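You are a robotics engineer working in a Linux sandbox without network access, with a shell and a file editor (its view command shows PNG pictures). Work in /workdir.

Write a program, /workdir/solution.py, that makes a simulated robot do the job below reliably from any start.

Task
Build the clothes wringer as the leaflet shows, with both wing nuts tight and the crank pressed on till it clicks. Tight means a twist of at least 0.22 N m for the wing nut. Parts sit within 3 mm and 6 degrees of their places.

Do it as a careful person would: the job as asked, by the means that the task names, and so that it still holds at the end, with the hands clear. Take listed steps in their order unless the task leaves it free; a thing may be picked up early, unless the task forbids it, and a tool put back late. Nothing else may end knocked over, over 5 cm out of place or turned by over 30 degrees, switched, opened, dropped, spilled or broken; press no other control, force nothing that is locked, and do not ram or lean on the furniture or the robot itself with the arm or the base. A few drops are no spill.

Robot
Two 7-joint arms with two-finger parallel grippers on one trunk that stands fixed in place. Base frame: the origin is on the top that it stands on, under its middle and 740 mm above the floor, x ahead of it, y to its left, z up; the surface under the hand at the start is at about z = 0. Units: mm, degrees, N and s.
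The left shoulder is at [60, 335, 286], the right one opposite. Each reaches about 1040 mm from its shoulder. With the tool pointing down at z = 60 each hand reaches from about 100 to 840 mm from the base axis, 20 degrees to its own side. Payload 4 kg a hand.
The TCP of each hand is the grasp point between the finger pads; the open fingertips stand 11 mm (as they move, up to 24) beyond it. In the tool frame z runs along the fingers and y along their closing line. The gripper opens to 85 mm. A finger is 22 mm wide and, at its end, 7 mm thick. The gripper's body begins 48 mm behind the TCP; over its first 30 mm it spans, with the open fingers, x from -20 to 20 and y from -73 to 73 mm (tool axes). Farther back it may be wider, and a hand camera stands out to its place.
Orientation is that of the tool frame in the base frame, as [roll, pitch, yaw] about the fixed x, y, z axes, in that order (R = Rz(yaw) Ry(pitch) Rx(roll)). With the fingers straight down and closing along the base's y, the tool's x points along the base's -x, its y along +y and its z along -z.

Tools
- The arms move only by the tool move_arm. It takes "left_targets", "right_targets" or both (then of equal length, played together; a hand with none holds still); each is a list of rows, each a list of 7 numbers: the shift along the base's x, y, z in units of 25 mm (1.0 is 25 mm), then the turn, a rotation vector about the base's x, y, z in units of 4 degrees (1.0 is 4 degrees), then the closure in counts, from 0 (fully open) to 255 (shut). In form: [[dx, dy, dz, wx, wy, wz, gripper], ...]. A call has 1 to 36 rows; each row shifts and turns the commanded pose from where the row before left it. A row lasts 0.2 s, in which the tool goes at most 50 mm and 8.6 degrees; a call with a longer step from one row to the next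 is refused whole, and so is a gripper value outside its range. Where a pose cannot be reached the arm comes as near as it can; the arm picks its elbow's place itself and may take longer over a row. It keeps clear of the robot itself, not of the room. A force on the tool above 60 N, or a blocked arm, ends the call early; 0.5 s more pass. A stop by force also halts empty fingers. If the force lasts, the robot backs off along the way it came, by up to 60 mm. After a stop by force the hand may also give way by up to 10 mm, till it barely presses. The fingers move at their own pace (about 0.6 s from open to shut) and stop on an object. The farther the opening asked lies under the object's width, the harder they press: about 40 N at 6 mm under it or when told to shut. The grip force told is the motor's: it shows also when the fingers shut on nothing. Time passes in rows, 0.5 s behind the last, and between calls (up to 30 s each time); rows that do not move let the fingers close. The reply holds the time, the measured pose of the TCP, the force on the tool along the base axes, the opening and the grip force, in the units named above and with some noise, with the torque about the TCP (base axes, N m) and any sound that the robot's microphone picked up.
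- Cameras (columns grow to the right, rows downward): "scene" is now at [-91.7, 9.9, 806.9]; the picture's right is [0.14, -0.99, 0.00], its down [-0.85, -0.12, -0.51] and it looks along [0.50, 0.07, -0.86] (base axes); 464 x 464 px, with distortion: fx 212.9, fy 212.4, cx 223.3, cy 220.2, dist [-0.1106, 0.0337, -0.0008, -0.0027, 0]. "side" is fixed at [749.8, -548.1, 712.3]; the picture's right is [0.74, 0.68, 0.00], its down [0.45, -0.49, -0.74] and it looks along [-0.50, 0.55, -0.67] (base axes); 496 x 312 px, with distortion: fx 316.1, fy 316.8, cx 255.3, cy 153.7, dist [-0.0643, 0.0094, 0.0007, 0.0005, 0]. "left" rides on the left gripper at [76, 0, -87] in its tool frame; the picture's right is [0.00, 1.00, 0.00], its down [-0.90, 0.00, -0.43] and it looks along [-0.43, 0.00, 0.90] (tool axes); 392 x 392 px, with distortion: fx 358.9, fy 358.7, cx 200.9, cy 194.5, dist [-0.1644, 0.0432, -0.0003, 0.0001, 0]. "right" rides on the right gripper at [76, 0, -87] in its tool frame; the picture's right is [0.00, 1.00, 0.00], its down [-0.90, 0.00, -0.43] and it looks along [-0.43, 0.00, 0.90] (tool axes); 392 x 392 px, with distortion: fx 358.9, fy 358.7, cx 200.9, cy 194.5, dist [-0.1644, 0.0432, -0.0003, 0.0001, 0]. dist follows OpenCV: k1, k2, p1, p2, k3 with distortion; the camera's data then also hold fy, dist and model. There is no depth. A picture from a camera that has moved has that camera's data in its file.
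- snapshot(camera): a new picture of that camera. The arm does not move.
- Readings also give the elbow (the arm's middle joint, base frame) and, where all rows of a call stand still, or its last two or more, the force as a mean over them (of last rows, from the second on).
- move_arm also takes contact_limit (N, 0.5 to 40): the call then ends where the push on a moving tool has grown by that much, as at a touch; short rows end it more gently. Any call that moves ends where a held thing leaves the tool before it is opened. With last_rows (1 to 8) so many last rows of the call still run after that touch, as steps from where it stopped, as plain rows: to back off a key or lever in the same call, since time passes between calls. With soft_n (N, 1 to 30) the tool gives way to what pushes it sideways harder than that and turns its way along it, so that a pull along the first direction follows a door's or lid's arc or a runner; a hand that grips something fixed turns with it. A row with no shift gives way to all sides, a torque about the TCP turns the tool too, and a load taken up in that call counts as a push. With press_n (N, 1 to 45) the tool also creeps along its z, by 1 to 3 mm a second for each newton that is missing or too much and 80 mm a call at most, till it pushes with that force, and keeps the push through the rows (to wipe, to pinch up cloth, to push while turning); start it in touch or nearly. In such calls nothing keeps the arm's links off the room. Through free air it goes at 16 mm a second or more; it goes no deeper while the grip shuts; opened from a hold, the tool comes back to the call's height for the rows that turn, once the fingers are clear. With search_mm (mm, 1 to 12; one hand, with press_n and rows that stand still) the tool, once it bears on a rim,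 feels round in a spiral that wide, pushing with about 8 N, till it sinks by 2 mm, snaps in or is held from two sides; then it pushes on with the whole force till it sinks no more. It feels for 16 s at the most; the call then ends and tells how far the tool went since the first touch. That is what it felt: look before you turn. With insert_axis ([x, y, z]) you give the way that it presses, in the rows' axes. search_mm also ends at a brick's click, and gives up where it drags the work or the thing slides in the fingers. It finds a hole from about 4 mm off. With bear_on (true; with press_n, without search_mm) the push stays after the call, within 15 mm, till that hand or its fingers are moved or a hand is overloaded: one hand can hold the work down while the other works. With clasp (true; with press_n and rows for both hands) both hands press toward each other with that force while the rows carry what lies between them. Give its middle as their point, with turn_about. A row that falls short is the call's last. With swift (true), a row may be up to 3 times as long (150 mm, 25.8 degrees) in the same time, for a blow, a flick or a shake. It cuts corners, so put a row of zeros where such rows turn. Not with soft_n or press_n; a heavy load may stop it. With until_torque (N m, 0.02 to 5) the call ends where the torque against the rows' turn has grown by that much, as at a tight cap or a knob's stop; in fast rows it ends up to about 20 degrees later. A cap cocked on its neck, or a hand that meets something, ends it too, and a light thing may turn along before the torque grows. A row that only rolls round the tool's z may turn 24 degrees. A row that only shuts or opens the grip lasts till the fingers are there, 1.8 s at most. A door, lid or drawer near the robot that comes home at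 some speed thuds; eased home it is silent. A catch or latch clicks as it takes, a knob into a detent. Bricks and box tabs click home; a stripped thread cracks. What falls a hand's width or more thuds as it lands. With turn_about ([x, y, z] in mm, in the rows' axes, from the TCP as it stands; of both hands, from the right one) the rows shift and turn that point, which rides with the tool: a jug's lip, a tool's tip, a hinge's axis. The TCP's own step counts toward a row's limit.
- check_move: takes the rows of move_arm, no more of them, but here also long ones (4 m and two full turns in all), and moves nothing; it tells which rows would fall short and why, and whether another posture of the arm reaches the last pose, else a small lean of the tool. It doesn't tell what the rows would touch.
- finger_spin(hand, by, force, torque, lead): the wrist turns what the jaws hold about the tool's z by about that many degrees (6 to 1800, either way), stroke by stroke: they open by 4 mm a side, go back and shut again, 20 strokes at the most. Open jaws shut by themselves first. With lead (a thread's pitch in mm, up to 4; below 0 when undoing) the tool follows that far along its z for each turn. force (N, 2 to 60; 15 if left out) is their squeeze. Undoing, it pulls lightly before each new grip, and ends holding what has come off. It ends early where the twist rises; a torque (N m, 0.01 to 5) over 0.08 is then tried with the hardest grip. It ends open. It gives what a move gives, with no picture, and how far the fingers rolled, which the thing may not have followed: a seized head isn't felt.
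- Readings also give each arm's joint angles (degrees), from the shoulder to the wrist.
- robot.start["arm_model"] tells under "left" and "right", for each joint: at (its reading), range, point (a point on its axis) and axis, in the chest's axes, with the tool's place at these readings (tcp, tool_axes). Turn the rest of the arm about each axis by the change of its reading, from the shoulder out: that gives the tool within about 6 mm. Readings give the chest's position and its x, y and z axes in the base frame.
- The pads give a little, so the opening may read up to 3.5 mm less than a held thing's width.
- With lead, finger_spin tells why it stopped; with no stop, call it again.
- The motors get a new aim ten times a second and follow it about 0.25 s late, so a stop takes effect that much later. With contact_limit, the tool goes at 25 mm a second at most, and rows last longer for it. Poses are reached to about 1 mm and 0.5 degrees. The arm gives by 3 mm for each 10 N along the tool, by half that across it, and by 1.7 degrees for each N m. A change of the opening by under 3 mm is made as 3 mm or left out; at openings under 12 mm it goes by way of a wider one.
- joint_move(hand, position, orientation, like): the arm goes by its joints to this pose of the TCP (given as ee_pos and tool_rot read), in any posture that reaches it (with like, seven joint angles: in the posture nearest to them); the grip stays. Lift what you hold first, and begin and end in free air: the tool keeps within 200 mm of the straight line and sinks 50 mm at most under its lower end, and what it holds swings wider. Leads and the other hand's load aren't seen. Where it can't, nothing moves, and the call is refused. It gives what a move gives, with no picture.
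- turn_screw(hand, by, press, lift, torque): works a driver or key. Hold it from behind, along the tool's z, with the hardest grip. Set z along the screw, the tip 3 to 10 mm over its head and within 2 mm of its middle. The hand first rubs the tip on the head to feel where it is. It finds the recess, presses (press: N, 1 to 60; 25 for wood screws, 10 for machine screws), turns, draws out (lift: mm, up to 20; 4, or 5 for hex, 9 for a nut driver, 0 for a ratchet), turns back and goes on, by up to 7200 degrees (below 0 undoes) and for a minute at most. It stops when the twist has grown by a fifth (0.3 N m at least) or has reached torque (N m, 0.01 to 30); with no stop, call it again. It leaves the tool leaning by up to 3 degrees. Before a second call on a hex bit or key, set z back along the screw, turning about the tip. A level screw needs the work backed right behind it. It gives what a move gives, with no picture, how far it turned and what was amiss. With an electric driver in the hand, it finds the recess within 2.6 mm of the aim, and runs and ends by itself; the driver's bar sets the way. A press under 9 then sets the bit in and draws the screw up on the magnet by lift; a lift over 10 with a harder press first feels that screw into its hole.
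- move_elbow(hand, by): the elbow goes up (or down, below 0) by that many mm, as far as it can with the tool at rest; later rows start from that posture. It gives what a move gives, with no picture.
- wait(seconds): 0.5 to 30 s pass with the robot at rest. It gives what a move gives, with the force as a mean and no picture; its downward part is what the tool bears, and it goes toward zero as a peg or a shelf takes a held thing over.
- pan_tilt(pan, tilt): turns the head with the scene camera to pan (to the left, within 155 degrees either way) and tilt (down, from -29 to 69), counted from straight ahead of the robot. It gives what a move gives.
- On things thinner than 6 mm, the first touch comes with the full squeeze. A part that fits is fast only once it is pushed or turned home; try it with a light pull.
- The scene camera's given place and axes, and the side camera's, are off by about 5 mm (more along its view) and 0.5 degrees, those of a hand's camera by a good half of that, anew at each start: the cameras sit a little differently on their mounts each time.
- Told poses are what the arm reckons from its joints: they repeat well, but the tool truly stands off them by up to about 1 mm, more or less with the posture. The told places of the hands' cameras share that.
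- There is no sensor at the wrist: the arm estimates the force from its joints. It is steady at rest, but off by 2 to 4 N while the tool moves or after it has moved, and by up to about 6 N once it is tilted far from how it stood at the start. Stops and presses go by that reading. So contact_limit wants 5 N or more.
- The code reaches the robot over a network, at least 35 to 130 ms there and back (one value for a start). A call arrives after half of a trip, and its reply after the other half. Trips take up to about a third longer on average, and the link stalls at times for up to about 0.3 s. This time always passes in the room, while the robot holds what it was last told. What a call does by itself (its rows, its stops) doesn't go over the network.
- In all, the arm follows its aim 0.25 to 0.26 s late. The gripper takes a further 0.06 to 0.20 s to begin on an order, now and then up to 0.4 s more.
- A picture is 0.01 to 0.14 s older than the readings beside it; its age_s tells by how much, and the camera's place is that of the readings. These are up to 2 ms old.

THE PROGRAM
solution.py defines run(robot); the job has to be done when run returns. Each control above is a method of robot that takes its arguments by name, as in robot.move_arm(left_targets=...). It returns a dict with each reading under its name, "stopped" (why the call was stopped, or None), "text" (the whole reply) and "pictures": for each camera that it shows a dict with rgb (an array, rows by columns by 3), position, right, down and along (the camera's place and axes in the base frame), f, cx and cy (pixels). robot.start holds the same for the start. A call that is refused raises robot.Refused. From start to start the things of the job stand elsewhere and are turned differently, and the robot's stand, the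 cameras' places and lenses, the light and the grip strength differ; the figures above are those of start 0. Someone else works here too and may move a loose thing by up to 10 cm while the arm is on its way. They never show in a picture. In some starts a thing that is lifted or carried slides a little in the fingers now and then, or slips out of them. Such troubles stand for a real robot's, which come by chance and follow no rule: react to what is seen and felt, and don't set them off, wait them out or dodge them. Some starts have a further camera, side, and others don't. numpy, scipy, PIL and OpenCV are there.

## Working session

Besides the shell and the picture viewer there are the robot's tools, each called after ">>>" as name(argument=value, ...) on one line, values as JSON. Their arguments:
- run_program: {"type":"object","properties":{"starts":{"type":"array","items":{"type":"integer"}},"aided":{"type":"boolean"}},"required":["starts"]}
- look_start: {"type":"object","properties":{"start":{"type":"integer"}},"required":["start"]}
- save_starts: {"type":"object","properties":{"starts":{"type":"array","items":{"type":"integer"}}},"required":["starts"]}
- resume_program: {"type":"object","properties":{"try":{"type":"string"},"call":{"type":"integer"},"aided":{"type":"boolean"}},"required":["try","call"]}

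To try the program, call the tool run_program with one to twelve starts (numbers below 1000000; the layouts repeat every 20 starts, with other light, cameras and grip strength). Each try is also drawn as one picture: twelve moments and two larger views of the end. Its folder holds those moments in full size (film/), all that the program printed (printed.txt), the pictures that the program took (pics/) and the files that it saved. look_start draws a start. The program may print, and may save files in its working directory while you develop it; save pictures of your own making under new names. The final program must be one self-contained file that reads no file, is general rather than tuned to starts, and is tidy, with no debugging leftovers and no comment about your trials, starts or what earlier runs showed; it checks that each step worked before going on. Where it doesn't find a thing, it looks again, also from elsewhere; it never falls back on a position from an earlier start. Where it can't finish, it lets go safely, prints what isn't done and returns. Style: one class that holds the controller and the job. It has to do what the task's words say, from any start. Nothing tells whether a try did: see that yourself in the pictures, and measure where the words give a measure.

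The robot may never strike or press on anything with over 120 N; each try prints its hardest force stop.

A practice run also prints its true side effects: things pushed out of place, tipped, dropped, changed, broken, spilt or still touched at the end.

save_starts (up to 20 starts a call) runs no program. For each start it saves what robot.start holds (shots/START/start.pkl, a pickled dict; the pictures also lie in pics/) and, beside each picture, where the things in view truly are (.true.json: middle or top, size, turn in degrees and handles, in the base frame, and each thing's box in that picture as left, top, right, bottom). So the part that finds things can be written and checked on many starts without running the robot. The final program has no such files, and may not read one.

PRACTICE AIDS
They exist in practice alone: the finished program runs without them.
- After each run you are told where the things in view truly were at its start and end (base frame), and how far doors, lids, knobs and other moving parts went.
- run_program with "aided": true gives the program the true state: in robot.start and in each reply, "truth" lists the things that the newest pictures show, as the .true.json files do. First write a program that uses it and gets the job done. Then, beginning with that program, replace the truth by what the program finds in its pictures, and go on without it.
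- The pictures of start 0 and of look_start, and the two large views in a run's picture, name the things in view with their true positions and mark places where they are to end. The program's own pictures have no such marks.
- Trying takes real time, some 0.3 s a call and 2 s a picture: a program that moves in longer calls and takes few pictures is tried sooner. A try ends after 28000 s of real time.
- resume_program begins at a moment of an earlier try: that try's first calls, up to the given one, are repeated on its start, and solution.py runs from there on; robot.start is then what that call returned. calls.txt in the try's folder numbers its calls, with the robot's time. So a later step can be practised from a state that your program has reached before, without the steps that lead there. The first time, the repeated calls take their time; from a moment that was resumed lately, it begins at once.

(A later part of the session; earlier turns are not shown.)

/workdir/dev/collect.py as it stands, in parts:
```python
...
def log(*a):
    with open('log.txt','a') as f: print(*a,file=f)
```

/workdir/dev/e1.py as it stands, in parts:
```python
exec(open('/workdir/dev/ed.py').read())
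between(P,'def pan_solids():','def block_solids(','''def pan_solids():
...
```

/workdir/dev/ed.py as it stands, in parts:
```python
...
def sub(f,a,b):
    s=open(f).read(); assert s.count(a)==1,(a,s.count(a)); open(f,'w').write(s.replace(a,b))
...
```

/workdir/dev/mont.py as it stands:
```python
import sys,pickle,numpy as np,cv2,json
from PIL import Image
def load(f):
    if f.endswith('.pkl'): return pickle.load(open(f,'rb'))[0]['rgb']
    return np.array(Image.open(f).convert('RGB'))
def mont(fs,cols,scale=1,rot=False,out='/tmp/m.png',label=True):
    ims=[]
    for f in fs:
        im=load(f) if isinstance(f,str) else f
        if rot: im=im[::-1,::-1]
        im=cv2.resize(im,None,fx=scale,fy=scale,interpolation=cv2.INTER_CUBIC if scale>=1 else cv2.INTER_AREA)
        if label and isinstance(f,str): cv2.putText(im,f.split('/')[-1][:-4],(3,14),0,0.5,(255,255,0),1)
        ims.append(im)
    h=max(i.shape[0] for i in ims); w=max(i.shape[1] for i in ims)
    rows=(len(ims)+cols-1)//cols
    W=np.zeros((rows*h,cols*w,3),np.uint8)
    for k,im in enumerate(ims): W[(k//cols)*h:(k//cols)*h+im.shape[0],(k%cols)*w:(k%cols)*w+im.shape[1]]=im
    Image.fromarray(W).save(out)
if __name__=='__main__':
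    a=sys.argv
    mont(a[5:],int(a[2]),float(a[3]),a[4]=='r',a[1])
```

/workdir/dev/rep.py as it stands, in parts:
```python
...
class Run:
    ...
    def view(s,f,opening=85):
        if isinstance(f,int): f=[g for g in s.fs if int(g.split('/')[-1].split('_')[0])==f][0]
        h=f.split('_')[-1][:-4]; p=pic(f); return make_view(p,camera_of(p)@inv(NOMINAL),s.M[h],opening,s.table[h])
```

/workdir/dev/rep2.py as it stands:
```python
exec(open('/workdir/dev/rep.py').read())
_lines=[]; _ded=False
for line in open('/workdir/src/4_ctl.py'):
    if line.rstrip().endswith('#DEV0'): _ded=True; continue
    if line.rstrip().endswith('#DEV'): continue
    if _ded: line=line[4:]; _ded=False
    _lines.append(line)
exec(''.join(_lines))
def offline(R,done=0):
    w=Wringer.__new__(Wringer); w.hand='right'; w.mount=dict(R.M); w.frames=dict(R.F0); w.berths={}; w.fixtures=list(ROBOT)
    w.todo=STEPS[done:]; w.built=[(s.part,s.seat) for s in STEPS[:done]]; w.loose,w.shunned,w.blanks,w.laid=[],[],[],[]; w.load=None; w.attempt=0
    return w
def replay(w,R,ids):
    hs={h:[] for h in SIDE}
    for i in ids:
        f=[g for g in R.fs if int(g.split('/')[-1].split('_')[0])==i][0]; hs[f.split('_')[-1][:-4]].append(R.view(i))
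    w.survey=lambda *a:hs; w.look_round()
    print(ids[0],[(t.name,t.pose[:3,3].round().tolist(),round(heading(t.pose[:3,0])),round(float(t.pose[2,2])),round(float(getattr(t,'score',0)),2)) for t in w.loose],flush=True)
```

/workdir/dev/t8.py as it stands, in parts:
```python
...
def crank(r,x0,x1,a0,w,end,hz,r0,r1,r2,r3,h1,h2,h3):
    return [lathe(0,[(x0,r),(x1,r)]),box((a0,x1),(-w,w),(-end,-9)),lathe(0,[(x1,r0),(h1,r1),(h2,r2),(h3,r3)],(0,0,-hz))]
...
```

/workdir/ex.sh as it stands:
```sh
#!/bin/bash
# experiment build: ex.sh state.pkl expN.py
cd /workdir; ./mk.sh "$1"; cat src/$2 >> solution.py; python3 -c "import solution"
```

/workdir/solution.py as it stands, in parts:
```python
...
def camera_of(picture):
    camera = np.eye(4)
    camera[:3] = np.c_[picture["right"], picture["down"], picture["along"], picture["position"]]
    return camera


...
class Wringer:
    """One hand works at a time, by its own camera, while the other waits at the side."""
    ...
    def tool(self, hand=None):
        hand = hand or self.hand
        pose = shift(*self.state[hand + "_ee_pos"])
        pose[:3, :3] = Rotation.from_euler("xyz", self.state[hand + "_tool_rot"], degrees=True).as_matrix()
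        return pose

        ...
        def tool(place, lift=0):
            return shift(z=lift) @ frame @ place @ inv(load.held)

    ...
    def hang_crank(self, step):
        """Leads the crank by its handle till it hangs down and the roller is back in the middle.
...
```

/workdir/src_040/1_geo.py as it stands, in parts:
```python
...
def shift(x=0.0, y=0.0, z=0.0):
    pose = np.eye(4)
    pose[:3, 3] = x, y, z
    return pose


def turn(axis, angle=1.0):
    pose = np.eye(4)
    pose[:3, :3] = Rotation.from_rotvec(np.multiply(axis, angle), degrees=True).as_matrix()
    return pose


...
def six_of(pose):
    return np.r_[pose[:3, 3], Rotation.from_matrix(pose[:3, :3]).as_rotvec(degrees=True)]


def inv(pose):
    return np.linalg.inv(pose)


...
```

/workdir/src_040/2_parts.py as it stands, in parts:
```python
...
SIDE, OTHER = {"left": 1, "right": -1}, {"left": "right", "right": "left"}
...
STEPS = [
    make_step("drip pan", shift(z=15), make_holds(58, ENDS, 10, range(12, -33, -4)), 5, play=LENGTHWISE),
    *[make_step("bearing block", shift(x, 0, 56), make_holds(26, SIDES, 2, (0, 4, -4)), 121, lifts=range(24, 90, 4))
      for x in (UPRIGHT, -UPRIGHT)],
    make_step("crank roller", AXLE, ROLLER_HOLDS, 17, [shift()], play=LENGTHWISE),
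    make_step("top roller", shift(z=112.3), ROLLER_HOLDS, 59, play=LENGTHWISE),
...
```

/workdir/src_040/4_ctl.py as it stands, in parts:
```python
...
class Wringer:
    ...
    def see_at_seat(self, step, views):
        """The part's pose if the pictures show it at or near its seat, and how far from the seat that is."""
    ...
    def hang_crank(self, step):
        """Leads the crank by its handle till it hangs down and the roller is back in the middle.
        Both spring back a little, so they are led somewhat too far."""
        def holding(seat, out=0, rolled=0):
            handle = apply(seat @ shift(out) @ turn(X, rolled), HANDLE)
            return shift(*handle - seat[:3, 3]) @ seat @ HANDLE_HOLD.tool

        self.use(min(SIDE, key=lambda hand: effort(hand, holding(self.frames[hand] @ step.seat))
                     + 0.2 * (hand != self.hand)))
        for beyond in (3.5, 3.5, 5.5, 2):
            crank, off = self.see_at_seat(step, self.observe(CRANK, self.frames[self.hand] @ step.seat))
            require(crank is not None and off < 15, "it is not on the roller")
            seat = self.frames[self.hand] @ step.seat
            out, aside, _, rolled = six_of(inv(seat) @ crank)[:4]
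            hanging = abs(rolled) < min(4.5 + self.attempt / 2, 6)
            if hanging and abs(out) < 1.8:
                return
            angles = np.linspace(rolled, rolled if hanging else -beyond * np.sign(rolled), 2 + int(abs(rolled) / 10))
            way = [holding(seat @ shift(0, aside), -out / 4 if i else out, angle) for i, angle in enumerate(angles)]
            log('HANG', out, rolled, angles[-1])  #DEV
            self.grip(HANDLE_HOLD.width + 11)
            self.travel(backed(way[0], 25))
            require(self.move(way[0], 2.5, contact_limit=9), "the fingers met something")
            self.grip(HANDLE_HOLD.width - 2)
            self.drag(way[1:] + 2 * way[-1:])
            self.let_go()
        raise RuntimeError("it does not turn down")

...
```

```bash
cd /workdir && cat > /tmp/h.py <<'EOF'
exec(open('/workdir/dev/rep2.py').read())
R=Run('040_start507', shift(371,28,0)@turn(Z,95))
print({h:six_of(R.F0[h]).round(1).tolist() for h in SIDE})
w=offline(R,len(STEPS)-1); st=STEPS[-1]
for ids in [(968-2,968,973),(995,997,1002),(1018,1020,1026),(1043,1045,1050),(1102,1104,1106),(1123,1125,1127),(1145,1147,1149),(1166,1168,1170),(1222,1224,1226)]:
    vs=[R.view(i) for i in ids]
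    c,off=w.see_at_seat(st,vs)
    print(ids, None if c is None else six_of(inv(w.frames['right']@st.seat)@c).round(1), round(off,1), six_of(w.frames['right']).round(1),flush=True)
EOF
OMP_NUM_THREADS=1 python3 /tmp/h.py; python3 dev/mont.py /tmp/m.png 3 1 9 $(for i in 995 997 1002 1123 1125 1127 1222 1224 1226; do echo runs/040_start507/pics/${i}_right.png; done)
```

```text
{'left': [370.1, 27.5, 0.0, 0.0, 0.0, 95.2], 'right': [371.6, 27.9, 0.0, 0.0, 0.0, 95.3]}
(966, 968, 973) [-3.  -0.5 -0.9 53.6 -1.1  0.7] 3.3 [371.6  27.9   0.    0.    0.   95.3]
(995, 997, 1002) [-0.7  0.9  0.3 -8.5  0.1  0.3] 0.8 [371.6  27.9   0.    0.    0.   95.3]
(1018, 1020, 1026) [-0.7 -0.1 -0.6  9.5 -0.5  1.7] 0.9 [371.6  27.9   0.    0.    0.   95.3]
(1043, 1045, 1050) [ -1.5  -0.    0.  -12.1   0.4   0.6] 1.2 [371.6  27.9   0.    0.    0.   95.3]
(1102, 1104, 1106) [-1.5 -0.6 -0.5 10.2 -0.2  0.9] 1.7 [371.6  27.9   0.    0.    0.   95.3]
(1123, 1125, 1127) [ -1.   -0.3  -0.7 -11.7  -0.5  -0.3] 1.3 [371.6  27.9   0.    0.    0.   95.3]
(1145, 1147, 1149) [-0.9 -0.5 -0.  10.8 -0.2 -0.3] 1.0 [371.6  27.9   0.    0.    0.   95.3]
(1166, 1168, 1170) [ -1.2  -0.3  -1.3 -12.5  -0.5   0.6] 1.8 [371.6  27.9   0.    0.    0.   95.3]
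(1222, 1224, 1226) [-0.9  0.5 -0.8  0.6 -0.3 -0.1] 1.5 [371.6  27.9   0.    0.    0.   95.3]
```

View /tmp/m.png

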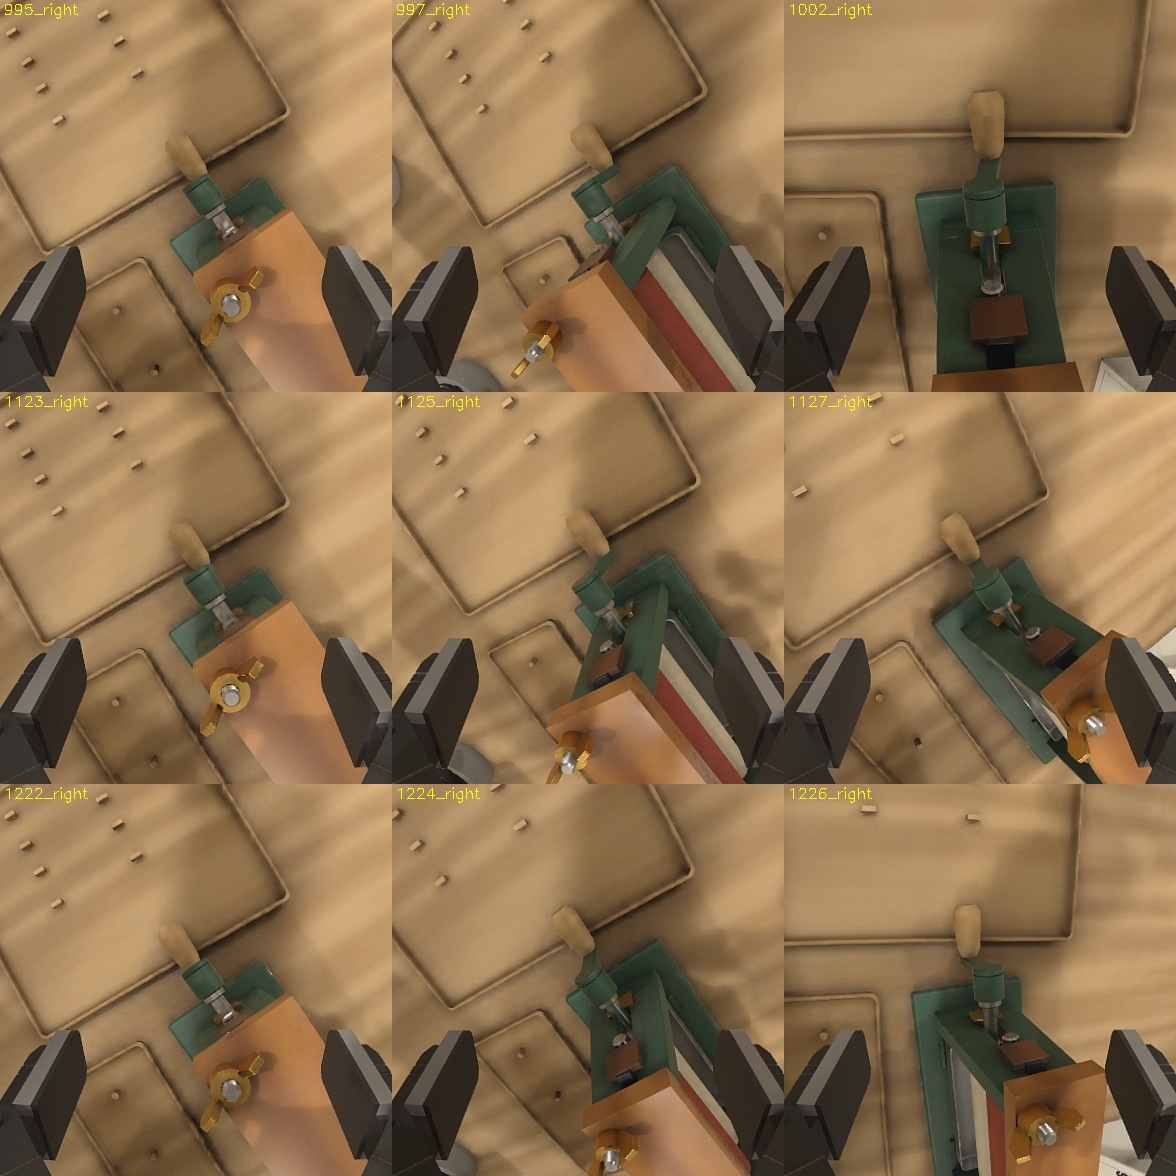

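```bash
cd /workdir && cat src/0_dev.py | sed -n 1,88p | cut -c1-200; cat lg.sh; tail -40 runs/038_start402/printed.txt | cut -c1-220
```

```text
import pickle as _pk, time as _t, os as _os
np.set_printoptions(precision=2, suppress=True, linewidth=200)
def log(*a):
    with open('log.txt', 'a') as f: f.write(' '.join(' '.join(map(str,a)).split()).replace('[ ','[')+'\n')
class Spy:
    """numbers the calls, logs them and keeps the truth"""
    def __init__(s, r, n=0):
        s.r = r; s.start = r.start; s.Refused = r.Refused; s.n = n; s.truth = r.start.get('truth'); s.t0=_t.time(); s.quiet=False; s.seen={}; s.fuse=None
    def __getattr__(s, name):
        def f(**k):
            s.n += 1
            if name == 'move_arm' and s.fuse is not None and _W.load and 'contact_limit' not in k:
                rows = k[_W.hand + '_targets']
                if s.fuse < len(rows):
                    del rows[s.fuse + 4:]
                    for r in rows[s.fuse:]: r[6] = max(r[6] - 50, 0)
                    rows.append([0] * 6 + [rows[-1][6]]); del rows[36:]; s.fuse = None; s.seen = {}; log('INJECTED DROP')
                else: s.fuse -= len(rows)
            try: o = getattr(s.r, name)(**k)
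            except s.Refused as e: s.n -= 1; log('REFUSED', name, e); raise
            if name == 'snapshot':
                s.truth = o.get('truth'); s.pic = o['pictures'][k['camera']]
                for t in s.truth or []: s.seen[t['name'], tuple(np.round(np.array(t['centre'])/15))] = t
                log(f'#{s.n} snap', k['camera'])
            elif name == 'check_move': log(f'#{s.n} check', o['text'])
            else:
                h = k.get('hand') or ('left' if 'left_targets' in k else 'right')
                opt = {a: b for a, b in k.items() if 'targets' not in a and a != 'hand' and name != 'joint_move'}
                extra = [l for l in o['text'].split('\n') if l and not l.startswith(('time','left_','right_','chest','head','left joints','right joints','stopped')) and name!='move_elbow']
                log(f"#{s.n} t{o['time']:.0f}/{_t.time()-s.t0:.0f} {name if name!='move_arm' else len(k[h+'_targets'])} {h[0]}", opt or '', np.array(o[h+'_ee_pos']), np.array(o[h+'_tool_rot']), 'F', n
            return o
        return f
def overlay(view, items, tag, others=(), scale=2):
    im = cv2.resize(view.rgb.clip(0, 255).astype(np.uint8), None, fx=scale, fy=scale, interpolation=cv2.INTER_CUBIC)
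    for i, (shape, pose) in enumerate(items):
        for q in seen_edges(view, shape, pose, items[:i] + items[i+1:] + list(others))[1]:
            cv2.circle(im, tuple(int(round(x)) for x in (q + 0.5) * scale - 0.5), 1, (0, 255, 255) if i else (255, 0, 255), -1)
    cv2.imwrite(tag + '.jpg', im[::-1, ::-1, ::-1])
    _pk.dump(dict(rgb=view.rgb.astype(np.uint8), tool=view.tool, camera=view.camera, focal=view.focal, centre=view.centre, dist=view.dist, poses=[p for _, p in items],
                  opening=_W.reading('opening'), table=tint(255*cv2.GaussianBlur(view.rgb/255,(0,0),0.7))[9,9]-view.tint[9,9], truth=_W.robot.truth, frame=_W.frames.get(_W.hand), nbuilt=len(_W.built),
def overlays(views, name, pose, tag, near):
    tag = f'o{_W.robot.n:03d}_{tag}'; ims = []
    for view in views:
        im = cv2.resize(view.rgb.clip(0, 255).astype(np.uint8), None, fx=1.5, fy=1.5, interpolation=cv2.INTER_CUBIC)
        for q in seen_edges(view, PARTS[name], pose, _W.assembly())[1]: im[tuple(np.round((q[::-1] + 0.5) * 1.5 - 0.5).astype(int))] = (255, 0, 255)
        ims.append(im[::-1, ::-1, ::-1])
    cv2.imwrite(tag + '.jpg', np.hstack(ims))
    _pk.dump(dict(views=[dict(rgb=v.rgb.astype(np.uint8), tool=v.tool, camera=v.camera, focal=v.focal, centre=v.centre, dist=v.dist, opening=_W.reading('opening'), table=_W.table[_W.hand], poses=[]) f
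                  name=name, pose=pose, near=near, truth=_W.robot.truth, frame=_W.frames[_W.hand], nbuilt=len(_W.built), fixtures=[p for _, p in _W.fixtures[len(ROBOT):]]), open(tag + '.mv', 'wb'))
def keep(w, tag):
    d = {k: v for k, v in vars(w).items() if k not in ('robot', 'state', 'todo', 'built', 'loose', 'fixtures', 'latest')}
    d['done'] = len(w.built); d['leaflet'] = [p for _, p in w.fixtures[len(ROBOT):]]
    d['latest'] = {h: SimpleNamespace(rgb=np.zeros(v.rgb.shape, np.uint8), focal=v.focal, centre=v.centre, dist=v.dist) for h, v in w.latest.items()}
    d['loose'] = [(t.name, t.pose, t.odd) for t in w.loose]
    _pk.dump(d, open(f'state_{w.robot.n}.pkl', 'wb')); log('==== KEEP', tag, w.robot.n)
def restore(w, path):
    d = _pk.load(open(path, 'rb')); n = d.pop('done')
    w.todo = STEPS[n:]; w.built = [(s.part, s.seat) for s in STEPS[:n]]; w.fixtures = ROBOT + [(LEAFLET, p) for p in d.pop('leaflet')]
    w.loose = [make_thing(*t) for t in d.pop('loose')]
    w.clicked = False; vars(w).update(d); w.robot.n = int(path.split('_')[-1][:-4])
def truly(w, name, pose):
    ts = [t for t in (w.robot.truth or []) if t['name'].replace('wringer ', '') in ([name] if name else PARTS) and (name or 'frame' not in t['name'])]
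    if not ts: return ''
    t = min(ts, key=lambda t: norm((true_pose(t) - pose)[:3, 3]))
    return f"TRUE {t['centre']} y{t['yaw']} t{t['tilt']} d{pose[:3, :3].T @ (true_pose(t) - pose)[:3, 3]}"
def dev_run(robot):
    global _W
    import traceback
    robot = Spy(robot)
    if RESUME:
        w = _W = Wringer.__new__(Wringer); w.robot = robot; restore(w, RESUME)
        w.state = robot.r.wait(seconds=0.5); robot.n += 1
    else: w = _W = Wringer(robot)
    try: w.build()
    except Exception: log(traceback.format_exc()); print(traceback.format_exc())
    log('END', w.state['time'])
def true_pose(t):
    n = t['name']; P = shift(*t['centre']) @ turn(Z, t['yaw'])
    if n == 'wringer frame': return P @ shift(z=-101)
    if n == 'drip pan': return P @ shift(z=-11)
    if 'block' in n: return P
    if n == 'crank roller': return P @ turn(Z, 90) @ shift(x=-18)
    if n == 'top roller': return P @ turn(Z, 90)
    if n == 'leaf spring': return P @ shift(z=-9)
    if n == 'top bar': return P @ shift(z=-8)
    if n == 'wing nut': return P @ turn(X, t['tilt']) @ shift(z=-11.5)
    if n == 'wringer crank': return P @ turn(Z, -90) @ turn(X, 90) @ shift(-35, 0, 24)
    return P
#!/bin/bash
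# compact log
sed 's/np.float64//g; s/array//g; s/\(\.[0-9][0-9]\)[0-9]*/\1/g; s/ j \[[^]]*\]//; s/(right hand)//; s/(left hand)//' runs/$1/log.txt | grep -v " snap [lr]" | cut -c1-${2:-170}
crank: it slipped out of the fingers
The wringer is built.
SystemError: practice build with injected drops: not to be kept
```

```bash
cd /workdir && ./lg.sh 038_start402 190 | tail -42; grep -n "def hang_crank" -A28 src/4_ctl.py | grep DEV
```

```text
#920 t1996/2499 5 r [330.9 209.8 360.8] [-179.2 -40.2 12.7] F [-2.3 3. -1.1] T [-0.27 -0.47 -0.22] o 85.2 0.0
#921 t2001/2502 22 r [299.2 -521. 359.8] [-179.9 0. 90. ] F [-0.6 2.7 0.3] T [-0.41 -0.15 -0.01] o 85.2 0.0
#922 t2004/2505 move_elbow r {'by': 300} [299.4 -521.3 359.7] [-179.9 0.2 90. ] F [1.8 0.2 0.1] T [-0.08 0.16 0. ] o 85.2 0.0
#923 t2005/2506 2 r [300.5 -519.6 360.2] [-179.9 0.2 90. ] F [0. 2.1 2. ] T [-0.43 -0.11 -0.04] o 85.2 0.0
#924 t2008/2508 10 l [365.2 248.6 289.4] [179.9 -24.5 -89.5] F [-0.1 2.6 -0.4] T [-0.31 -0.09 -0.07] o 85.2 0.1
#925 t2009/2508 move_elbow l {'by': 300} [365.3 249.1 289.6] [180. -24.6 -89.5] F [-0.3 2.5 -0.6] T [-0.32 -0.09 -0.04] o 85.2 0.1
#926 t2011/2509 6 l [364.3 249.1 166.6] [179.9 -25. -90. ] F [0.5 1.4 0.2] T [-0.17 0.08 -0.07] o 85.2 0.0
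#928 t2012/2511 5 l [406. 258.4 155.5] [153.1 -27.9 -78.2] F [-1.2 1.2 -0.1] T [-0.08 -0.17 0.06] o 85.2 0.0
#930 t2014/2513 6 l [356.1 287.9 145.3] [-172.4 -48.4 -94.6] F [1.3 0.3 -0.8] T [-0.02 0.01 -0.15] o 85.2 0.1
SEATED crank 3 True 3.1 [-2.68 -0.75 -1.31 44.78 0.14 -0.92] [0.82 0.9 ] TRUE [345.0, 230.0, 56.0] y-168.0 t90 d[-0.61 -16.19 -5.81]
HANG -2.15 44.77 -3.5
#932 t2028/2535 3 l [356.3 287.9 145.3] [-172.5 -48.4 -94.6] F [1.41 0.35 -0.73] T [-0.02 0. -0.13] o 35.6 0.1
#933 t2030/2537 7 l [356.5 288.1 290.2] [-172.4 -48.3 -94.5] F [-0.1 1.5 -1.9] T [-0.37 0. 0. ] o 35.6 0.0
#934 t2037/2544 32 l [321.9 247.6 290.5] [179.7 0.1 102. ] F [-0.1 2.3 -2.2] T [-0.23 -0.07 -0.13] o 35.6 0.1
#935 t2038/2545 move_elbow l {'by': 300} [322.4 247.7 290.4] [179.7 0.1 102. ] F [-0.2 2.3 -2.1] T [-0.25 -0.08 -0.13] o 35.6 0.0
#936 t2047/2554 10 l {'contact_limit': 20} [322.9 247.4 82.9] [-179.6 0. 102. ] F [-0.6 1.3 -0.5] T [-0.22 -0.09 0.02] o 35.6 0.0
#937 t2049/2557 11 l {'contact_limit': 9} [323.2 247.9 58.7] [-179.6 0. 102.4] F [-0.7 1.4 -0.7] T [-0.08 -0.12 -0.05] o 35.6 0.1
#938 t2051/2561 3 l [323.4 247.6 57.8] [-179.7 0.1 102.4] F [0.35 1.78 -0.58] T [-0.21 -0.11 -0.06] o 23.6 18.9
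#939 t2052/2566 4 l [327.8 249.1 53.7] [179.8 0.1 102.1] F [-4.4 -5.9 1.3] T [-0.39 -0.37 -0.01] o 24.0 18.7
#940 t2054/2572 5 l [335.2 252. 47.3] [-180. 0.2 101.9] F [-5.6 -8.1 -0.7] T [-0.3 -0.38 -0.12] o 23.6 18.2
#941 t2055/2577 4 l [340.9 254.7 44.8] [-179.8 0.1 101.9] F [-7.6 -9.7 -1.3] T [-0.18 -0.32 -0.05] o 23.6 17.4
#942 t2057/2583 5 l [351.6 258. 44.1] [-179.9 -0.1 101.9] F [-6.7 -5. -2.3] T [-0.33 -0.33 -0.23] o 23.6 18.8
#943 t2058/2589 4 l [357.3 259.3 44.3] [-179.7 -0.4 102. ] F [-8.7 0. -2.2] T [-0.17 -0.43 -0.07] o 24.0 18.4
#944 t2059/2594 2 l [359.1 259.4 43.9] [-179.7 -0.5 102.1] F [-7.6 2.3 -2.1] T [-0.14 -0.41 -0.05] o 24.0 18.5
#945 t2060/2598 2 l [359.2 259.3 44. ] [-179.7 -0.6 102.2] F [-5.7 6.2 -2.2] T [-0.11 -0.39 -0.06] o 24.0 18.0
#946 t2062/2603 3 l [359.2 259.3 43.9] [-179.7 -0.6 102.2] F [-1.8 1.38 -2.09] T [-0.21 -0.34 0. ] o 34.8 0.1
#947 t2064/2605 6 l [363.3 257.2 71.9] [179.9 0. 102.2] F [-1.6 1.2 -2.5] T [-0.24 -0.14 -0.14] o 34.8 0.0
#948 t2066/2607 9 l [363.3 257.4 259.9] [179.9 0. 102.2] F [0.2 2.4 -3.6] T [-0.25 0.02 -0.18] o 34.8 0.0
#949 t2068/2609 3 l [363.4 257.3 259.7] [179.9 0. 102.2] F [0.15 2.37 -3.71] T [-0.26 0.02 -0.19] o 85.2 0.1
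#950 t2070/2610 6 l [365.2 183.9 237.2] [179.9 -25.2 90.2] F [-1.1 3.1 -1. ] T [-0.34 -0.05 -0.1 ] o 85.2 0.2
#952 t2071/2613 4 l [364.7 185. 290.1] [179.9 -25.1 90.2] F [-1.3 3.3 -3.2] T [-0.22 -0.3 -0.17] o 85.2 0.0
#953 t2073/2615 7 l [420.2 204.3 290.3] [-162.5 -7.9 55. ] F [-1.1 2.4 -2.7] T [-0.2 -0.02 -0.07] o 85.2 0.0
#954 t2075/2616 move_elbow l {'by': 300} [420.1 204.2 290.5] [-162.4 -8. 55. ] F [-0.2 2.3 -2.2] T [-0.12 0.08 -0.16] o 85.2 0.0
#955 t2078/2620 4 l {'contact_limit': 20} [419.7 204.8 230.1] [-162.5 -8. 55. ] F [-0.3 1.7 -0.5] T [-0.13 0.1 0.04] o 85.2 0.0
#957 t2080/2623 6 l [332.8 261.3 230.6] [164.3 -6.6 64.3] F [0.4 2.1 -2.4] T [-0.31 -0.1 -0.12] o 85.2 0.2
SEATED crank 3 True 1.4 [-0.6 -1.21 0.5 -3.25 0.23 0.16] [0.81 0.93] TRUE [362.0, 236.0, 49.0] y13.0 t90 d[70.18 25.32 -22.38]
#959 t2095/2650 7 l [332.7 261.4 360.1] [164.4 -6.6 64.2] F [0.3 2.5 -2.3] T [-0.32 -0.04 -0.09] o 85.2 0.1
#960 t2100/2655 23 l [300.2 521.2 359.4] [179.9 0. -90.3] F [-0.2 1.1 -2.1] T [-0.09 -0.08 -0.1 ] o 85.2 0.1
#961 t2102/2657 move_elbow l {'by': 300} [300.2 520.7 359.6] [179.8 0.1 -90.3] F [0. 2.2 -2.3] T [-0.2 0.08 -0.07] o 85.2 0.1
#962 t2106/2662 joint_move l [299.9 520.5 359.7] [179.9 0.2 -90.2] F [-0.9 1.7 -0.5] T [-0.23 -0.03 -0.27] o 85.2 0.0
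#963 t2107/2663 2 l [300.2 519.7 359.7] [179.9 -0.1 -90.1] F [-0.9 2.6 -1.1] T [-0.29 -0.06 -0.2 ] o 85.2 0.1
END 2107.3
738-            log('HANG', out, rolled, angles[-1])  #DEV
```

```bash
cd /workdir && grep -n snapshot runs/040_start507/calls.txt | tail -38 | head -8; sed -n 895,915p runs/040_start507/calls.txt; cat src/exp7.py; sed -n '/def hang_crank/,/does not turn down/p' src/4_ctl.py | grep -c DEV; tail -8 src/4_ctl.py
```

```text
888:888 1970.4 s snapshot
905:905 2002.2 s snapshot
907:907 2004.0 s snapshot
912:912 2014.3 s snapshot
933:933 2066.1 s snapshot
935:935 2067.9 s snapshot
940:940 2078.2 s snapshot
956:956 2121.7 s snapshot
895 1984.7 s move_arm
896 1986.9 s move_arm
897 1988.7 s move_arm
898 1990.4 s move_arm
899 1992.6 s move_arm
900 1994.4 s move_arm
901 1995.6 s move_arm
902 1998.4 s move_arm
903 1999.2 s move_elbow
904 2002.1 s move_arm
905 2002.2 s snapshot
906 2003.9 s move_arm
907 2004.0 s snapshot
908 2005.5 s move_arm
909 2007.8 s move_arm
910 2008.7 s move_elbow
911 2014.2 s move_arm
912 2014.3 s snapshot
913 2026.8 s move_arm
914 2028.6 s move_arm
915 2029.7 s move_arm


def _build(self):
    self.persist("looking round", self.prepare)
    bar, nut = STEPS[8], STEPS[9]
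    self.do_step(bar)
    self.todo = [nut, nut] + [s for s in STEPS if s.name not in ('top bar', 'wing nut')]
    keep(self, 'bar')
    def go(again):
        things = sorted([t for t in self.loose if t.name == 'wing nut'], key=lambda t: abs(t.pose[2, 2]))
        thing = things[0]
        self.inspect(thing)
        if tipped(thing): self.stand_up(thing)
        plan = self.plan([thing], nut.holds, [nut.seat @ t for t in nut.turns])
        self.take(plan); self.insert(nut, plan); self.let_go()
        require(self.see_seated(nut) is not None or self.seated(nut), "it does not sit in its place")
        log('NUT ON')
    for attempt in range(3):
        try:
            if attempt: self.recover(); self.look_round(attempt - 1)
            return go(attempt)
        except RuntimeError as e: log('TROUBLE', e)
Wringer.build = _build
1
                    way_out()
        with suppress(RuntimeError, self.robot.Refused):
            self.park()


def run(robot):
    return dev_run(robot)  #DEV
    Wringer(robot).build()
```

```bash
cd /workdir && cat > /tmp/st.py <<'EOF'
exec(open('/workdir/dev/rep2.py').read())
import pickle
R=Run('040_start507', shift(371,28,0)@turn(Z,95))
w=offline(R,len(STEPS)-1)
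v={'left':R.view(1090),'right':R.view(973)}
d=dict(hand='right',told={h:NOMINAL for h in SIDE},mount=R.M,frames=R.F0,table=R.table,berths={},closure={'left':0,'right':0},shunned=[],blanks=[],laid=[],load=None,attempt=0,
 done=len(STEPS)-1,leaflet=[],loose=[],latest={h:SimpleNamespace(rgb=np.zeros(x.rgb.shape,np.uint8),focal=x.focal,centre=x.centre,dist=x.dist) for h,x in v.items()})
pickle.dump(d,open('/workdir/dev/state_901.pkl','wb'))
print(NOMINAL.round(3))
EOF
OMP_NUM_THREADS=1 python3 /tmp/st.py
cat > src/exp11.py <<'EOF'


def _build(self):
    self.aim = self.tool()
    self.told = {h: inv(self.tool(h)) @ camera_of(self.robot.r.snapshot(camera=h)["pictures"][h]) for h in SIDE}
    try: self.hang_crank(STEPS[-1]); log('HUNG')
    except RuntimeError as e: log('TROUBLE', e)
Wringer.build = _build
_run = run
def run(robot):
    _run(robot)
    raise SystemError('practice build: not to be kept')
EOF
./ex.sh /workdir/dev/state_901.pkl exp11.py; grep -n "RESUME" solution.py | head -3
```

```text
[[  0.    -0.9   -0.43  76.  ]
 [  1.     0.     0.     0.  ]
 [  0.    -0.43   0.9  -87.  ]
 [  0.     0.     0.     1.  ]]
117:RESUME='/workdir/dev/state_901.pkl'
187:    if RESUME:
188:        w = _W = Wringer.__new__(Wringer); w.robot = robot; restore(w, RESUME)
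```

>>> resume_program(try="040_start507", call=901, aided=true)

```text
start 507: the program crashed; ended at 2239 s after 104 calls; force stops 0; side effects: none; picture: runs/041_start507/film.png
truly, at the start (base frame, mm): wringer frame middle [371.0, 28.0, 101.0], turned -85.0 degrees; drip pan middle [330.0, 243.0, 15.0], turned 0.0 degrees; bearing block middle [237.0, -255.0, 15.0], turned -90.0 degrees; pressure block middle [351.0, -234.0, 18.0], turned 29.0 degrees; bearing block middle [299.0, -255.0, 15.0], turned -90.0 degrees; pressure block middle [446.0, -270.0, 18.0], turned -142.0 degrees; crank roller middle [330.0, 391.0, 24.0], turned -90.0 degrees; top roller middle [315.0, 321.0, 24.0], turned -90.0 degrees; leaf spring middle [330.0, -319.0, 13.0], turned 0.0 degrees; top bar middle [330.0, -401.0, 12.0], turned 0.0 degrees; wing nut middle [227.0, 110.0, 16.0], turned 0.0 degrees; wing nut middle [227.0, 38.0, 16.0], turned 0.0 degrees; wringer crank middle [228.0, -59.0, 17.0], turned 0.0 degrees; wringer leaflet middle [585.0, -270.0, 133.0], turned -90.0 degrees; wringer tray middle [330.0, -335.0, 7.0], turned -90.0 degrees; crank tray middle [227.0, 10.0, 8.0], turned -90.0 degrees
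truly, at the end (base frame, mm): wringer frame middle [371.0, 28.0, 101.0], turned -85.0 degrees; drip pan middle [371.0, 27.0, 26.0], turned 95.0 degrees; bearing block middle [380.0, -66.0, 56.0], turned 95.0 degrees; pressure block middle [361.0, 123.0, 132.0], turned -85.0 degrees; bearing block middle [362.0, 122.0, 56.0], turned -85.0 degrees; pressure block middle [379.0, -66.0, 132.0], turned -85.0 degrees; crank roller middle [369.0, 46.0, 73.0], turned 6.0 degrees; top roller middle [370.0, 30.0, 113.0], turned 6.0 degrees; leaf spring middle [370.0, 30.0, 155.0], turned 95.0 degrees; top bar middle [371.0, 29.0, 174.0], turned 95.0 degrees; wing nut middle [397.0, -65.0, 193.0], turned -70.0 degrees; wing nut middle [344.0, 120.0, 193.0], turned 23.0 degrees; wringer crank middle [354.0, 191.0, 49.0], turned -174.0 degrees; roller tray middle [330.0, 315.0, 7.0], turned -90.0 degrees; crank tray middle [227.0, 10.0, 8.0], turned -90.0 degrees
Traceback (most recent call last):
  File "solution.py", line 1806, in run
    raise SystemError('practice build: not to be kept')
SystemError: practice build: not to be kept
```

```bash
cd /workdir && cp src_040/final.py solution.py; grep -v " snap [lr]" runs/041_start507/log.txt | sed 's/np.float64//g; s/array//g' | awk '/HANG/{p=16} /SEATED|HUNG|TROUBLE/{print; next} p>0{print; p--}' | sed 's/ T \[[^]]*\]//' | cut -c1-190
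```

```text
SEATED crank 3 True 3.7 [-3.54 -0.03 -1.1 53.19 -1. 0.61] [0.81 0.9 ] TRUE [337.0, 185.0, 59.0] y-175.0 t90 d[0.57 -12.41 -4.2 ]
HANG -4.535101846658051 53.189868100872125 -3.5
#914 t2027/34 3 r [354.5 183.5 171.1] [177.9 -1.3 90.8] F [0.57 -0.22 -0.75] o 34.6 0.2 j [54 44 -14 68 12 68 23]
#915 t2028/35 6 r [354.7 183.4 290.7] [177.9 -1.3 90.8] F [-1.5 -0.8 -0.7] o 34.6 0.0 j [55 40 -14 52 10 86 25]
#916 t2030/36 3 r [316.5 203.2 289.9] [179.8 -0.1 95.2] F [0.6 -0.3 -0.1] o 34.6 0.0 j [58 42 -15 49 10 90 26]
#917 t2030/37 move_elbow r {'by': 300} [316.6 203.3 289.9] [179.8 -0.1 95.2] F [0.5 -0.1 0. ] o 34.6 0.0 j [58 42 -15 49 10 90 25]
#918 t2039/43 10 r {'contact_limit': 20} [316.4 203.4 88.3] [-179.7 0. 95.7] F [-0.4 0.4 0.2] o 34.6 0.1 j [58 51 -13 70 12 60 24]
#919 t2042/44 11 r {'contact_limit': 9} [316.5 203.3 63.3] [-179.7 0. 95.7] F [-0.2 -0.6 1. ] o 34.6 0.1 j [58 53 -13 71 12 57 24]
#920 t2044/48 3 r [316. 203.5 63. ] [179.9 0. 95.6] F [-1.28 -0.17 1.01] o 24.1 17.9 j [58 53 -13 72 12 57 23]
#921 t2045/52 5 r [320.7 205. 56.6] [180. 0.6 95.4] F [-3.1 -8. 2.3] o 23.8 17.7 j [58 54 -12 70 12 58 23]
#922 t2047/56 5 r [326.9 207.9 50.2] [-179.8 1. 95.4] F [-4.9 -10.3 0.4] o 23.8 17.5 j [58 55 -12 68 12 59 24]
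#923 t2048/59 4 r [331.5 209.7 46.6] [-179.5 1.1 95.3] F [-8.2 -11.1 -0.1] o 23.8 18.2 j [57 56 -12 67 12 59 24]
#924 t2050/64 5 r [340.5 212.3 43.6] [-179.5 1. 95.3] F [-8.4 -6.3 -1.3] o 23.8 17.6 j [57 57 -12 65 12 60 25]
#925 t2051/67 4 r [348.3 213.8 45.5] [-179.5 0.7 95.4] F [-8.2 -4.8 0.6] o 23.8 18.2 j [56 58 -13 64 12 60 26]
#926 t2053/71 5 r [362.1 215. 46.7] [-180. 0.2 95.2] F [-2.5 -1. -0.9] o 23.8 18.5 j [55 58 -13 63 12 60 27]
#927 t2054/74 3 r [360.1 214.8 48.2] [179.9 -0.2 95.5] F [2.8 2.5 -0.8] o 23.8 19.0 j [55 57 -13 64 12 60 27]
#928 t2055/76 3 r [358.4 213.9 46.2] [179.9 -0.5 95.2] F [4.6 3. -0.1] o 23.8 18.9 j [55 57 -13 65 12 59 27]
SEATED crank 3 True 1.1 [-0.66 0.66 0.5 -11.82 -0.11 0.9 ] [0.81 0.92] TRUE [359.0, 190.0, 49.0] y5.0 t90 d[71.34 23.69 -19.56]
HANG -1.5160751872838034 -11.818256650818794 3.5
#942 t2091/117 3 r [355. 183.8 170.7] [177.8 -0.9 90.6] F [-0.95 0.24 0.19] o 35.6 0.1 j [53 44 -15 67 13 68 22]
#943 t2093/119 6 r [354.6 183.9 290.5] [177.9 -1.2 90.6] F [-0.7 0.3 0.1] o 35.6 0.0 j [54 40 -16 52 12 86 24]
#944 t2094/119 2 r [363.5 211. 289.6] [-179.9 0.1 95.4] F [-1.1 0.7 0.2] o 35.6 0.0 j [56 48 -16 38 12 95 30]
#945 t2095/120 move_elbow r {'by': 300} [363.5 210.9 290. ] [-180. 0. 95.4] F [-1. 0.7 0.3] o 35.6 0.0 j [56 48 -16 38 12 95 30]
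#946 t2104/127 10 r {'contact_limit': 20} [363.6 211. 69.9] [-179.9 0. 95.4] F [-0.1 -0.6 0.4] o 35.6 0.0 j [54 56 -15 63 14 63 26]
#947 t2107/129 11 r {'contact_limit': 9} [363.4 210.7 45.2] [-179.9 0.1 95.4] F [0.4 -0.1 0.8] o 35.6 0.1 j [54 58 -15 64 14 60 26]
#948 t2109/132 3 r [363.3 210.7 45.4] [-179.9 0.1 95.4] F [-0.6 -0.44 1.01] o 23.8 17.4 j [54 58 -15 64 14 60 26]
#949 t2110/136 4 r [361.3 210.6 44.9] [-180. 0.2 95.3] F [4.5 -2.4 2.5] o 23.8 18.2 j [54 58 -15 64 14 60 26]
#950 t2112/140 5 r [351.5 210.2 42.1] [-179.9 0.3 95.1] F [5.8 -2.6 0.7] o 24.1 17.3 j [55 57 -15 66 14 59 24]
#951 t2112/143 2 r [350.3 210.2 42.5] [-179.8 0.5 95.1] F [5.8 -3.3 0.5] o 23.8 17.4 j [55 58 -15 66 14 59 24]
#952 t2113/146 2 r [349. 210.5 42.6] [-179.7 0.7 95.2] F [4.3 -4.3 -1.9] o 23.8 17.3 j [55 58 -15 65 14 60 24]
#953 t2115/149 3 r [348.9 210.4 42.2] [-179.6 0.7 95.2] F [0.31 0.45 -0.22] o 34.6 0.0 j [55 58 -15 65 14 60 24]
#954 t2118/151 7 r [346.2 215.3 72.4] [179.9 0. 95.2] F [-0.9 1.1 -1.4] o 34.6 0.1 j [55 55 -15 64 14 62 24]
#955 t2120/153 9 r [345.6 215. 260.4] [179.8 0. 95.2] F [-0.5 0.8 -0.5] o 34.6 0.0 j [56 47 -16 46 12 89 27]
#956 t2122/154 3 r [345.7 214.9 259.9] [179.9 0. 95.2] F [-0.41 0.7 -0.4 ] o 85.1 0.1 j [56 47 -16 46 12 89 27]
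SEATED crank 3 True 0.6 [-0.18 0.53 -0.21 9.5 -0.17 0.64] [0.76 0.9 ] TRUE [351.0, 190.0, 49.0] y-174.0 t90 d[1.19 -23.3 -19.72]
HANG -1.1076445726768327 9.50444147926391 -5.5
#966 t2149/187 3 r [354.8 183.6 171.2] [178.2 -1.1 90.6] F [-0.81 0.78 -0.11] o 34.6 0.1 j [52 45 -17 67 14 68 21]
#967 t2151/188 6 r [354.4 183.3 290.3] [178.2 -1.1 90.6] F [0.4 0.8 -0.4] o 34.6 0.1 j [53 41 -18 52 13 87 23]
#968 t2152/189 2 r [345.4 209.6 289.7] [179.9 0. 95.3] F [-0.6 -0.1 1. ] o 34.6 0.0 j [56 46 -18 42 13 93 27]
#969 t2153/190 move_elbow r {'by': 300} [345.5 209.4 290. ] [179.9 0. 95.3] F [-0.6 -0.3 1. ] o 34.6 0.1 j [56 46 -18 42 13 93 27]
#970 t2163/197 10 r {'contact_limit': 20} [346.4 209.4 69.5] [-180. 0. 95.3] F [0. 0.2 1.1] o 34.6 0.1 j [54 55 -17 66 16 61 24]
#971 t2165/199 11 r {'contact_limit': 9} [346.5 209.4 44.4] [-180. 0. 95.3] F [-0.3 -0.2 1.2] o 34.6 0.0 j [54 57 -16 67 16 58 23]
#972 t2167/203 3 r [346.4 209.5 44.4] [-180. 0. 95.3] F [-0.28 -0.39 1.27] o 23.8 18.9 j [54 57 -16 67 16 58 23]
#973 t2169/208 6 r [354.9 210.8 42.2] [-179.9 0.3 95.5] F [-5.7 -2. -0.4] o 24.1 17.8 j [54 58 -16 65 16 60 24]
#974 t2170/211 3 r [358.4 211.2 42.5] [-179.8 0.4 95.5] F [-5.5 -1.3 -3. ] o 23.8 17.7 j [54 58 -16 64 16 60 25]
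#975 t2171/213 2 r [361.3 211.9 45.2] [180. 0.2 95.3] F [-3.1 -1.9 -3.9] o 23.8 18.9 j [54 58 -16 64 16 60 25]
#976 t2173/216 3 r [361.4 211.7 45. ] [179.9 0.3 95.3] F [-0.98 0.25 -0.51] o 34.6 0.1 j [54 58 -16 64 16 60 25]
#977 t2174/217 6 r [361.7 214.6 74.3] [-179.8 0.2 95.3] F [-1. 0.5 -0.7] o 34.6 0.0 j [54 56 -17 62 16 64 25]
#978 t2177/219 9 r [361.6 213.5 259.2] [-179.8 0.1 95.2] F [-0.3 0.1 0.1] o 34.6 0.0 j [55 48 -18 43 13 90 28]
#979 t2178/220 3 r [361.6 213.6 259.3] [-179.8 0.1 95.2] F [-0.15 0.12 0.06] o 85.1 0.0 j [55 48 -18 43 13 90 28]
#980 t2181/222 9 r [342.4 142.3 236.6] [179.8 -25.3 60.1] F [-0.1 1.1 -1.5] o 85.1 0.2 j [50 22 -12 100 8 34 -6]
SEATED crank 3 True 1.6 [0.04 -0.09 1.64 -12.46 0.12 0.03] [0.79 0.91] TRUE [361.0, 191.0, 49.0] y5.0 t90 d[71.14 24.31 -20.18]
HANG -0.7598100052443044 -12.455352869159785 2.0
#989 t2208/252 3 r [354. 183.6 171.8] [177.9 -1. 90.5] F [0.23 -1.07 -0.25] o 34.6 0.1 j [52 45 -17 67 15 68 21]
#990 t2209/253 6 r [354.5 183.7 289.6] [177.9 -1. 90.5] F [-0.8 -0.7 0.3] o 34.6 0.0 j [53 41 -18 52 13 87 23]
#991 t2210/254 2 r [365.3 211.6 289.4] [-179.8 0.2 95.3] F [-0.8 -0.2 -0.3] o 34.6 0.0 j [55 49 -18 37 14 96 29]
#992 t2212/255 move_elbow r {'by': 300} [365.4 211.3 290.1] [-179.9 0.1 95.3] F [-0.3 -0.1 -0.1] o 34.6 0.0 j [61 47 0 38 0 95 35]
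#993 t2222/261 10 r {'contact_limit': 20} [365.3 211.2 70.4] [-179.9 0.2 95.3] F [-0.6 -0.2 -0.6] o 34.6 0.0 j [61 55 1 63 -1 62 35]
#994 t2224/263 12 r {'contact_limit': 9} [365.5 211.5 45.1] [-179.9 0.2 95.3] F [-0.3 0.9 0.8] o 34.6 0.0 j [61 57 0 64 0 60 35]
#995 t2226/265 3 r [365.2 211.3 45.1] [-179.8 -0.2 95.3] F [0.4 0.93 0.76] o 24.1 18.2 j [60 57 0 64 -1 59 35]
#996 t2227/268 4 r [362.5 211.2 44.7] [-179.9 -0.2 95.2] F [4.4 0.3 -0.1] o 23.8 19.1 j [61 56 0 65 -1 58 35]
#997 t2229/272 5 r [352.6 210.4 41.8] [-179.7 0. 95.1] F [6.1 0.3 0.6] o 23.8 17.8 j [62 56 0 66 0 58 34]
#998 t2230/274 2 r [351.9 210.3 42.1] [-179.6 0.1 95.1] F [4.7 0.1 -1. ] o 23.8 18.1 j [62 56 0 66 0 58 34]
#999 t2231/276 2 r [351.9 210.7 43. ] [-179.6 0.3 95.2] F [3.4 -1.5 -1.8] o 23.8 17.3 j [62 56 0 66 0 58 34]
#1000 t2233/280 3 r [351.7 210.5 42.8] [-179.5 0.4 95.2] F [1.06 0.52 -0.63] o 34.6 0.2 j [62 56 0 66 0 59 34]
#1001 t2235/281 7 r [350.9 214.1 73.5] [-180. -0.1 95.1] F [-0.6 0.5 -0.5] o 34.6 0.1 j [62 54 0 65 0 61 34]
#1002 t2237/283 9 r [350.9 213.5 259.7] [-180. -0.1 95.1] F [-0.2 -0.5 0.1] o 34.6 0.0 j [61 46 -1 46 0 88 33]
#1003 t2239/284 3 r [350.8 213.6 259.6] [-180. -0.1 95.6] F [-0.09 -0.52 0.15] o 85.1 0.0 j [61 46 -1 46 1 88 34]
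TROUBLE it does not turn down
```

```bash
cd /workdir && python3 - <<'EOF'
exec(open('dev/ed.py').read())
sub(C,'''        Both spring back a little, so they are led somewhat too far."""''','''        How far beyond the middle the hand aims is corrected by where each pass leaves the crank."""''')
sub(C,'''        for beyond in (3.5, 3.5, 5.5, 2):
''','''        beyond, side = 1.5, 0
        for _ in range(6):
''')
sub(C,'''            angles = np.linspace(rolled, rolled if hanging else -beyond * np.sign(rolled), 2 + int(abs(rolled) / 10))
''','''            beyond, side = np.clip(beyond + 0.8 * side * rolled, -0.7 * abs(rolled), 8), 0 if hanging else np.sign(rolled)
            angles = np.linspace(rolled, rolled if hanging else -side * beyond, 2 + int(abs(rolled) / 10))
'''.replace('''beyond, side = np.clip(beyond + 0.8 * side * rolled, -0.7 * abs(rolled), 8), 0 if hanging else np.sign(rolled)''','''beyond = np.clip(beyond + 0.8 * side * rolled, -0.7 * abs(rolled), 8)
            side = 0 if hanging else np.sign(rolled)'''))
EOF
sed -n '/def hang_crank/,/does not turn down/p' src/4_ctl.py; ./ex.sh /workdir/dev/state_901.pkl exp11.py
```

```text
    def hang_crank(self, step):
        """Leads the crank by its handle till it hangs down and the roller is back in the middle.
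        How far beyond the middle the hand aims is corrected by where each pass leaves the crank."""
        def holding(seat, out=0, rolled=0):
            handle = apply(seat @ shift(out) @ turn(X, rolled), HANDLE)
            return shift(*handle - seat[:3, 3]) @ seat @ HANDLE_HOLD.tool

        self.use(min(SIDE, key=lambda hand: effort(hand, holding(self.frames[hand] @ step.seat))
                     + 0.2 * (hand != self.hand)))
        beyond, side = 1.5, 0
        for _ in range(6):
            crank, off = self.see_at_seat(step, self.observe(CRANK, self.frames[self.hand] @ step.seat))
            require(crank is not None and off < 15, "it is not on the roller")
            seat = self.frames[self.hand] @ step.seat
            out, aside, _, rolled = six_of(inv(seat) @ crank)[:4]
            hanging = abs(rolled) < min(4.5 + self.attempt / 2, 6)
            if hanging and abs(out) < 1.8:
                return
            beyond = np.clip(beyond + 0.8 * side * rolled, -0.7 * abs(rolled), 8)
            side = 0 if hanging else np.sign(rolled)
            angles = np.linspace(rolled, rolled if hanging else -side * beyond, 2 + int(abs(rolled) / 10))
            way = [holding(seat @ shift(0, aside), -out / 4 if i else out, angle) for i, angle in enumerate(angles)]
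            log('HANG', out, rolled, angles[-1])  #DEV
            self.grip(HANDLE_HOLD.width + 11)
            self.travel(backed(way[0], 25))
            require(self.move(way[0], 2.5, contact_limit=9), "the fingers met something")
            self.grip(HANDLE_HOLD.width - 2)
            self.drag(way[1:] + 2 * way[-1:])
            self.let_go()
        raise RuntimeError("it does not turn down")
```

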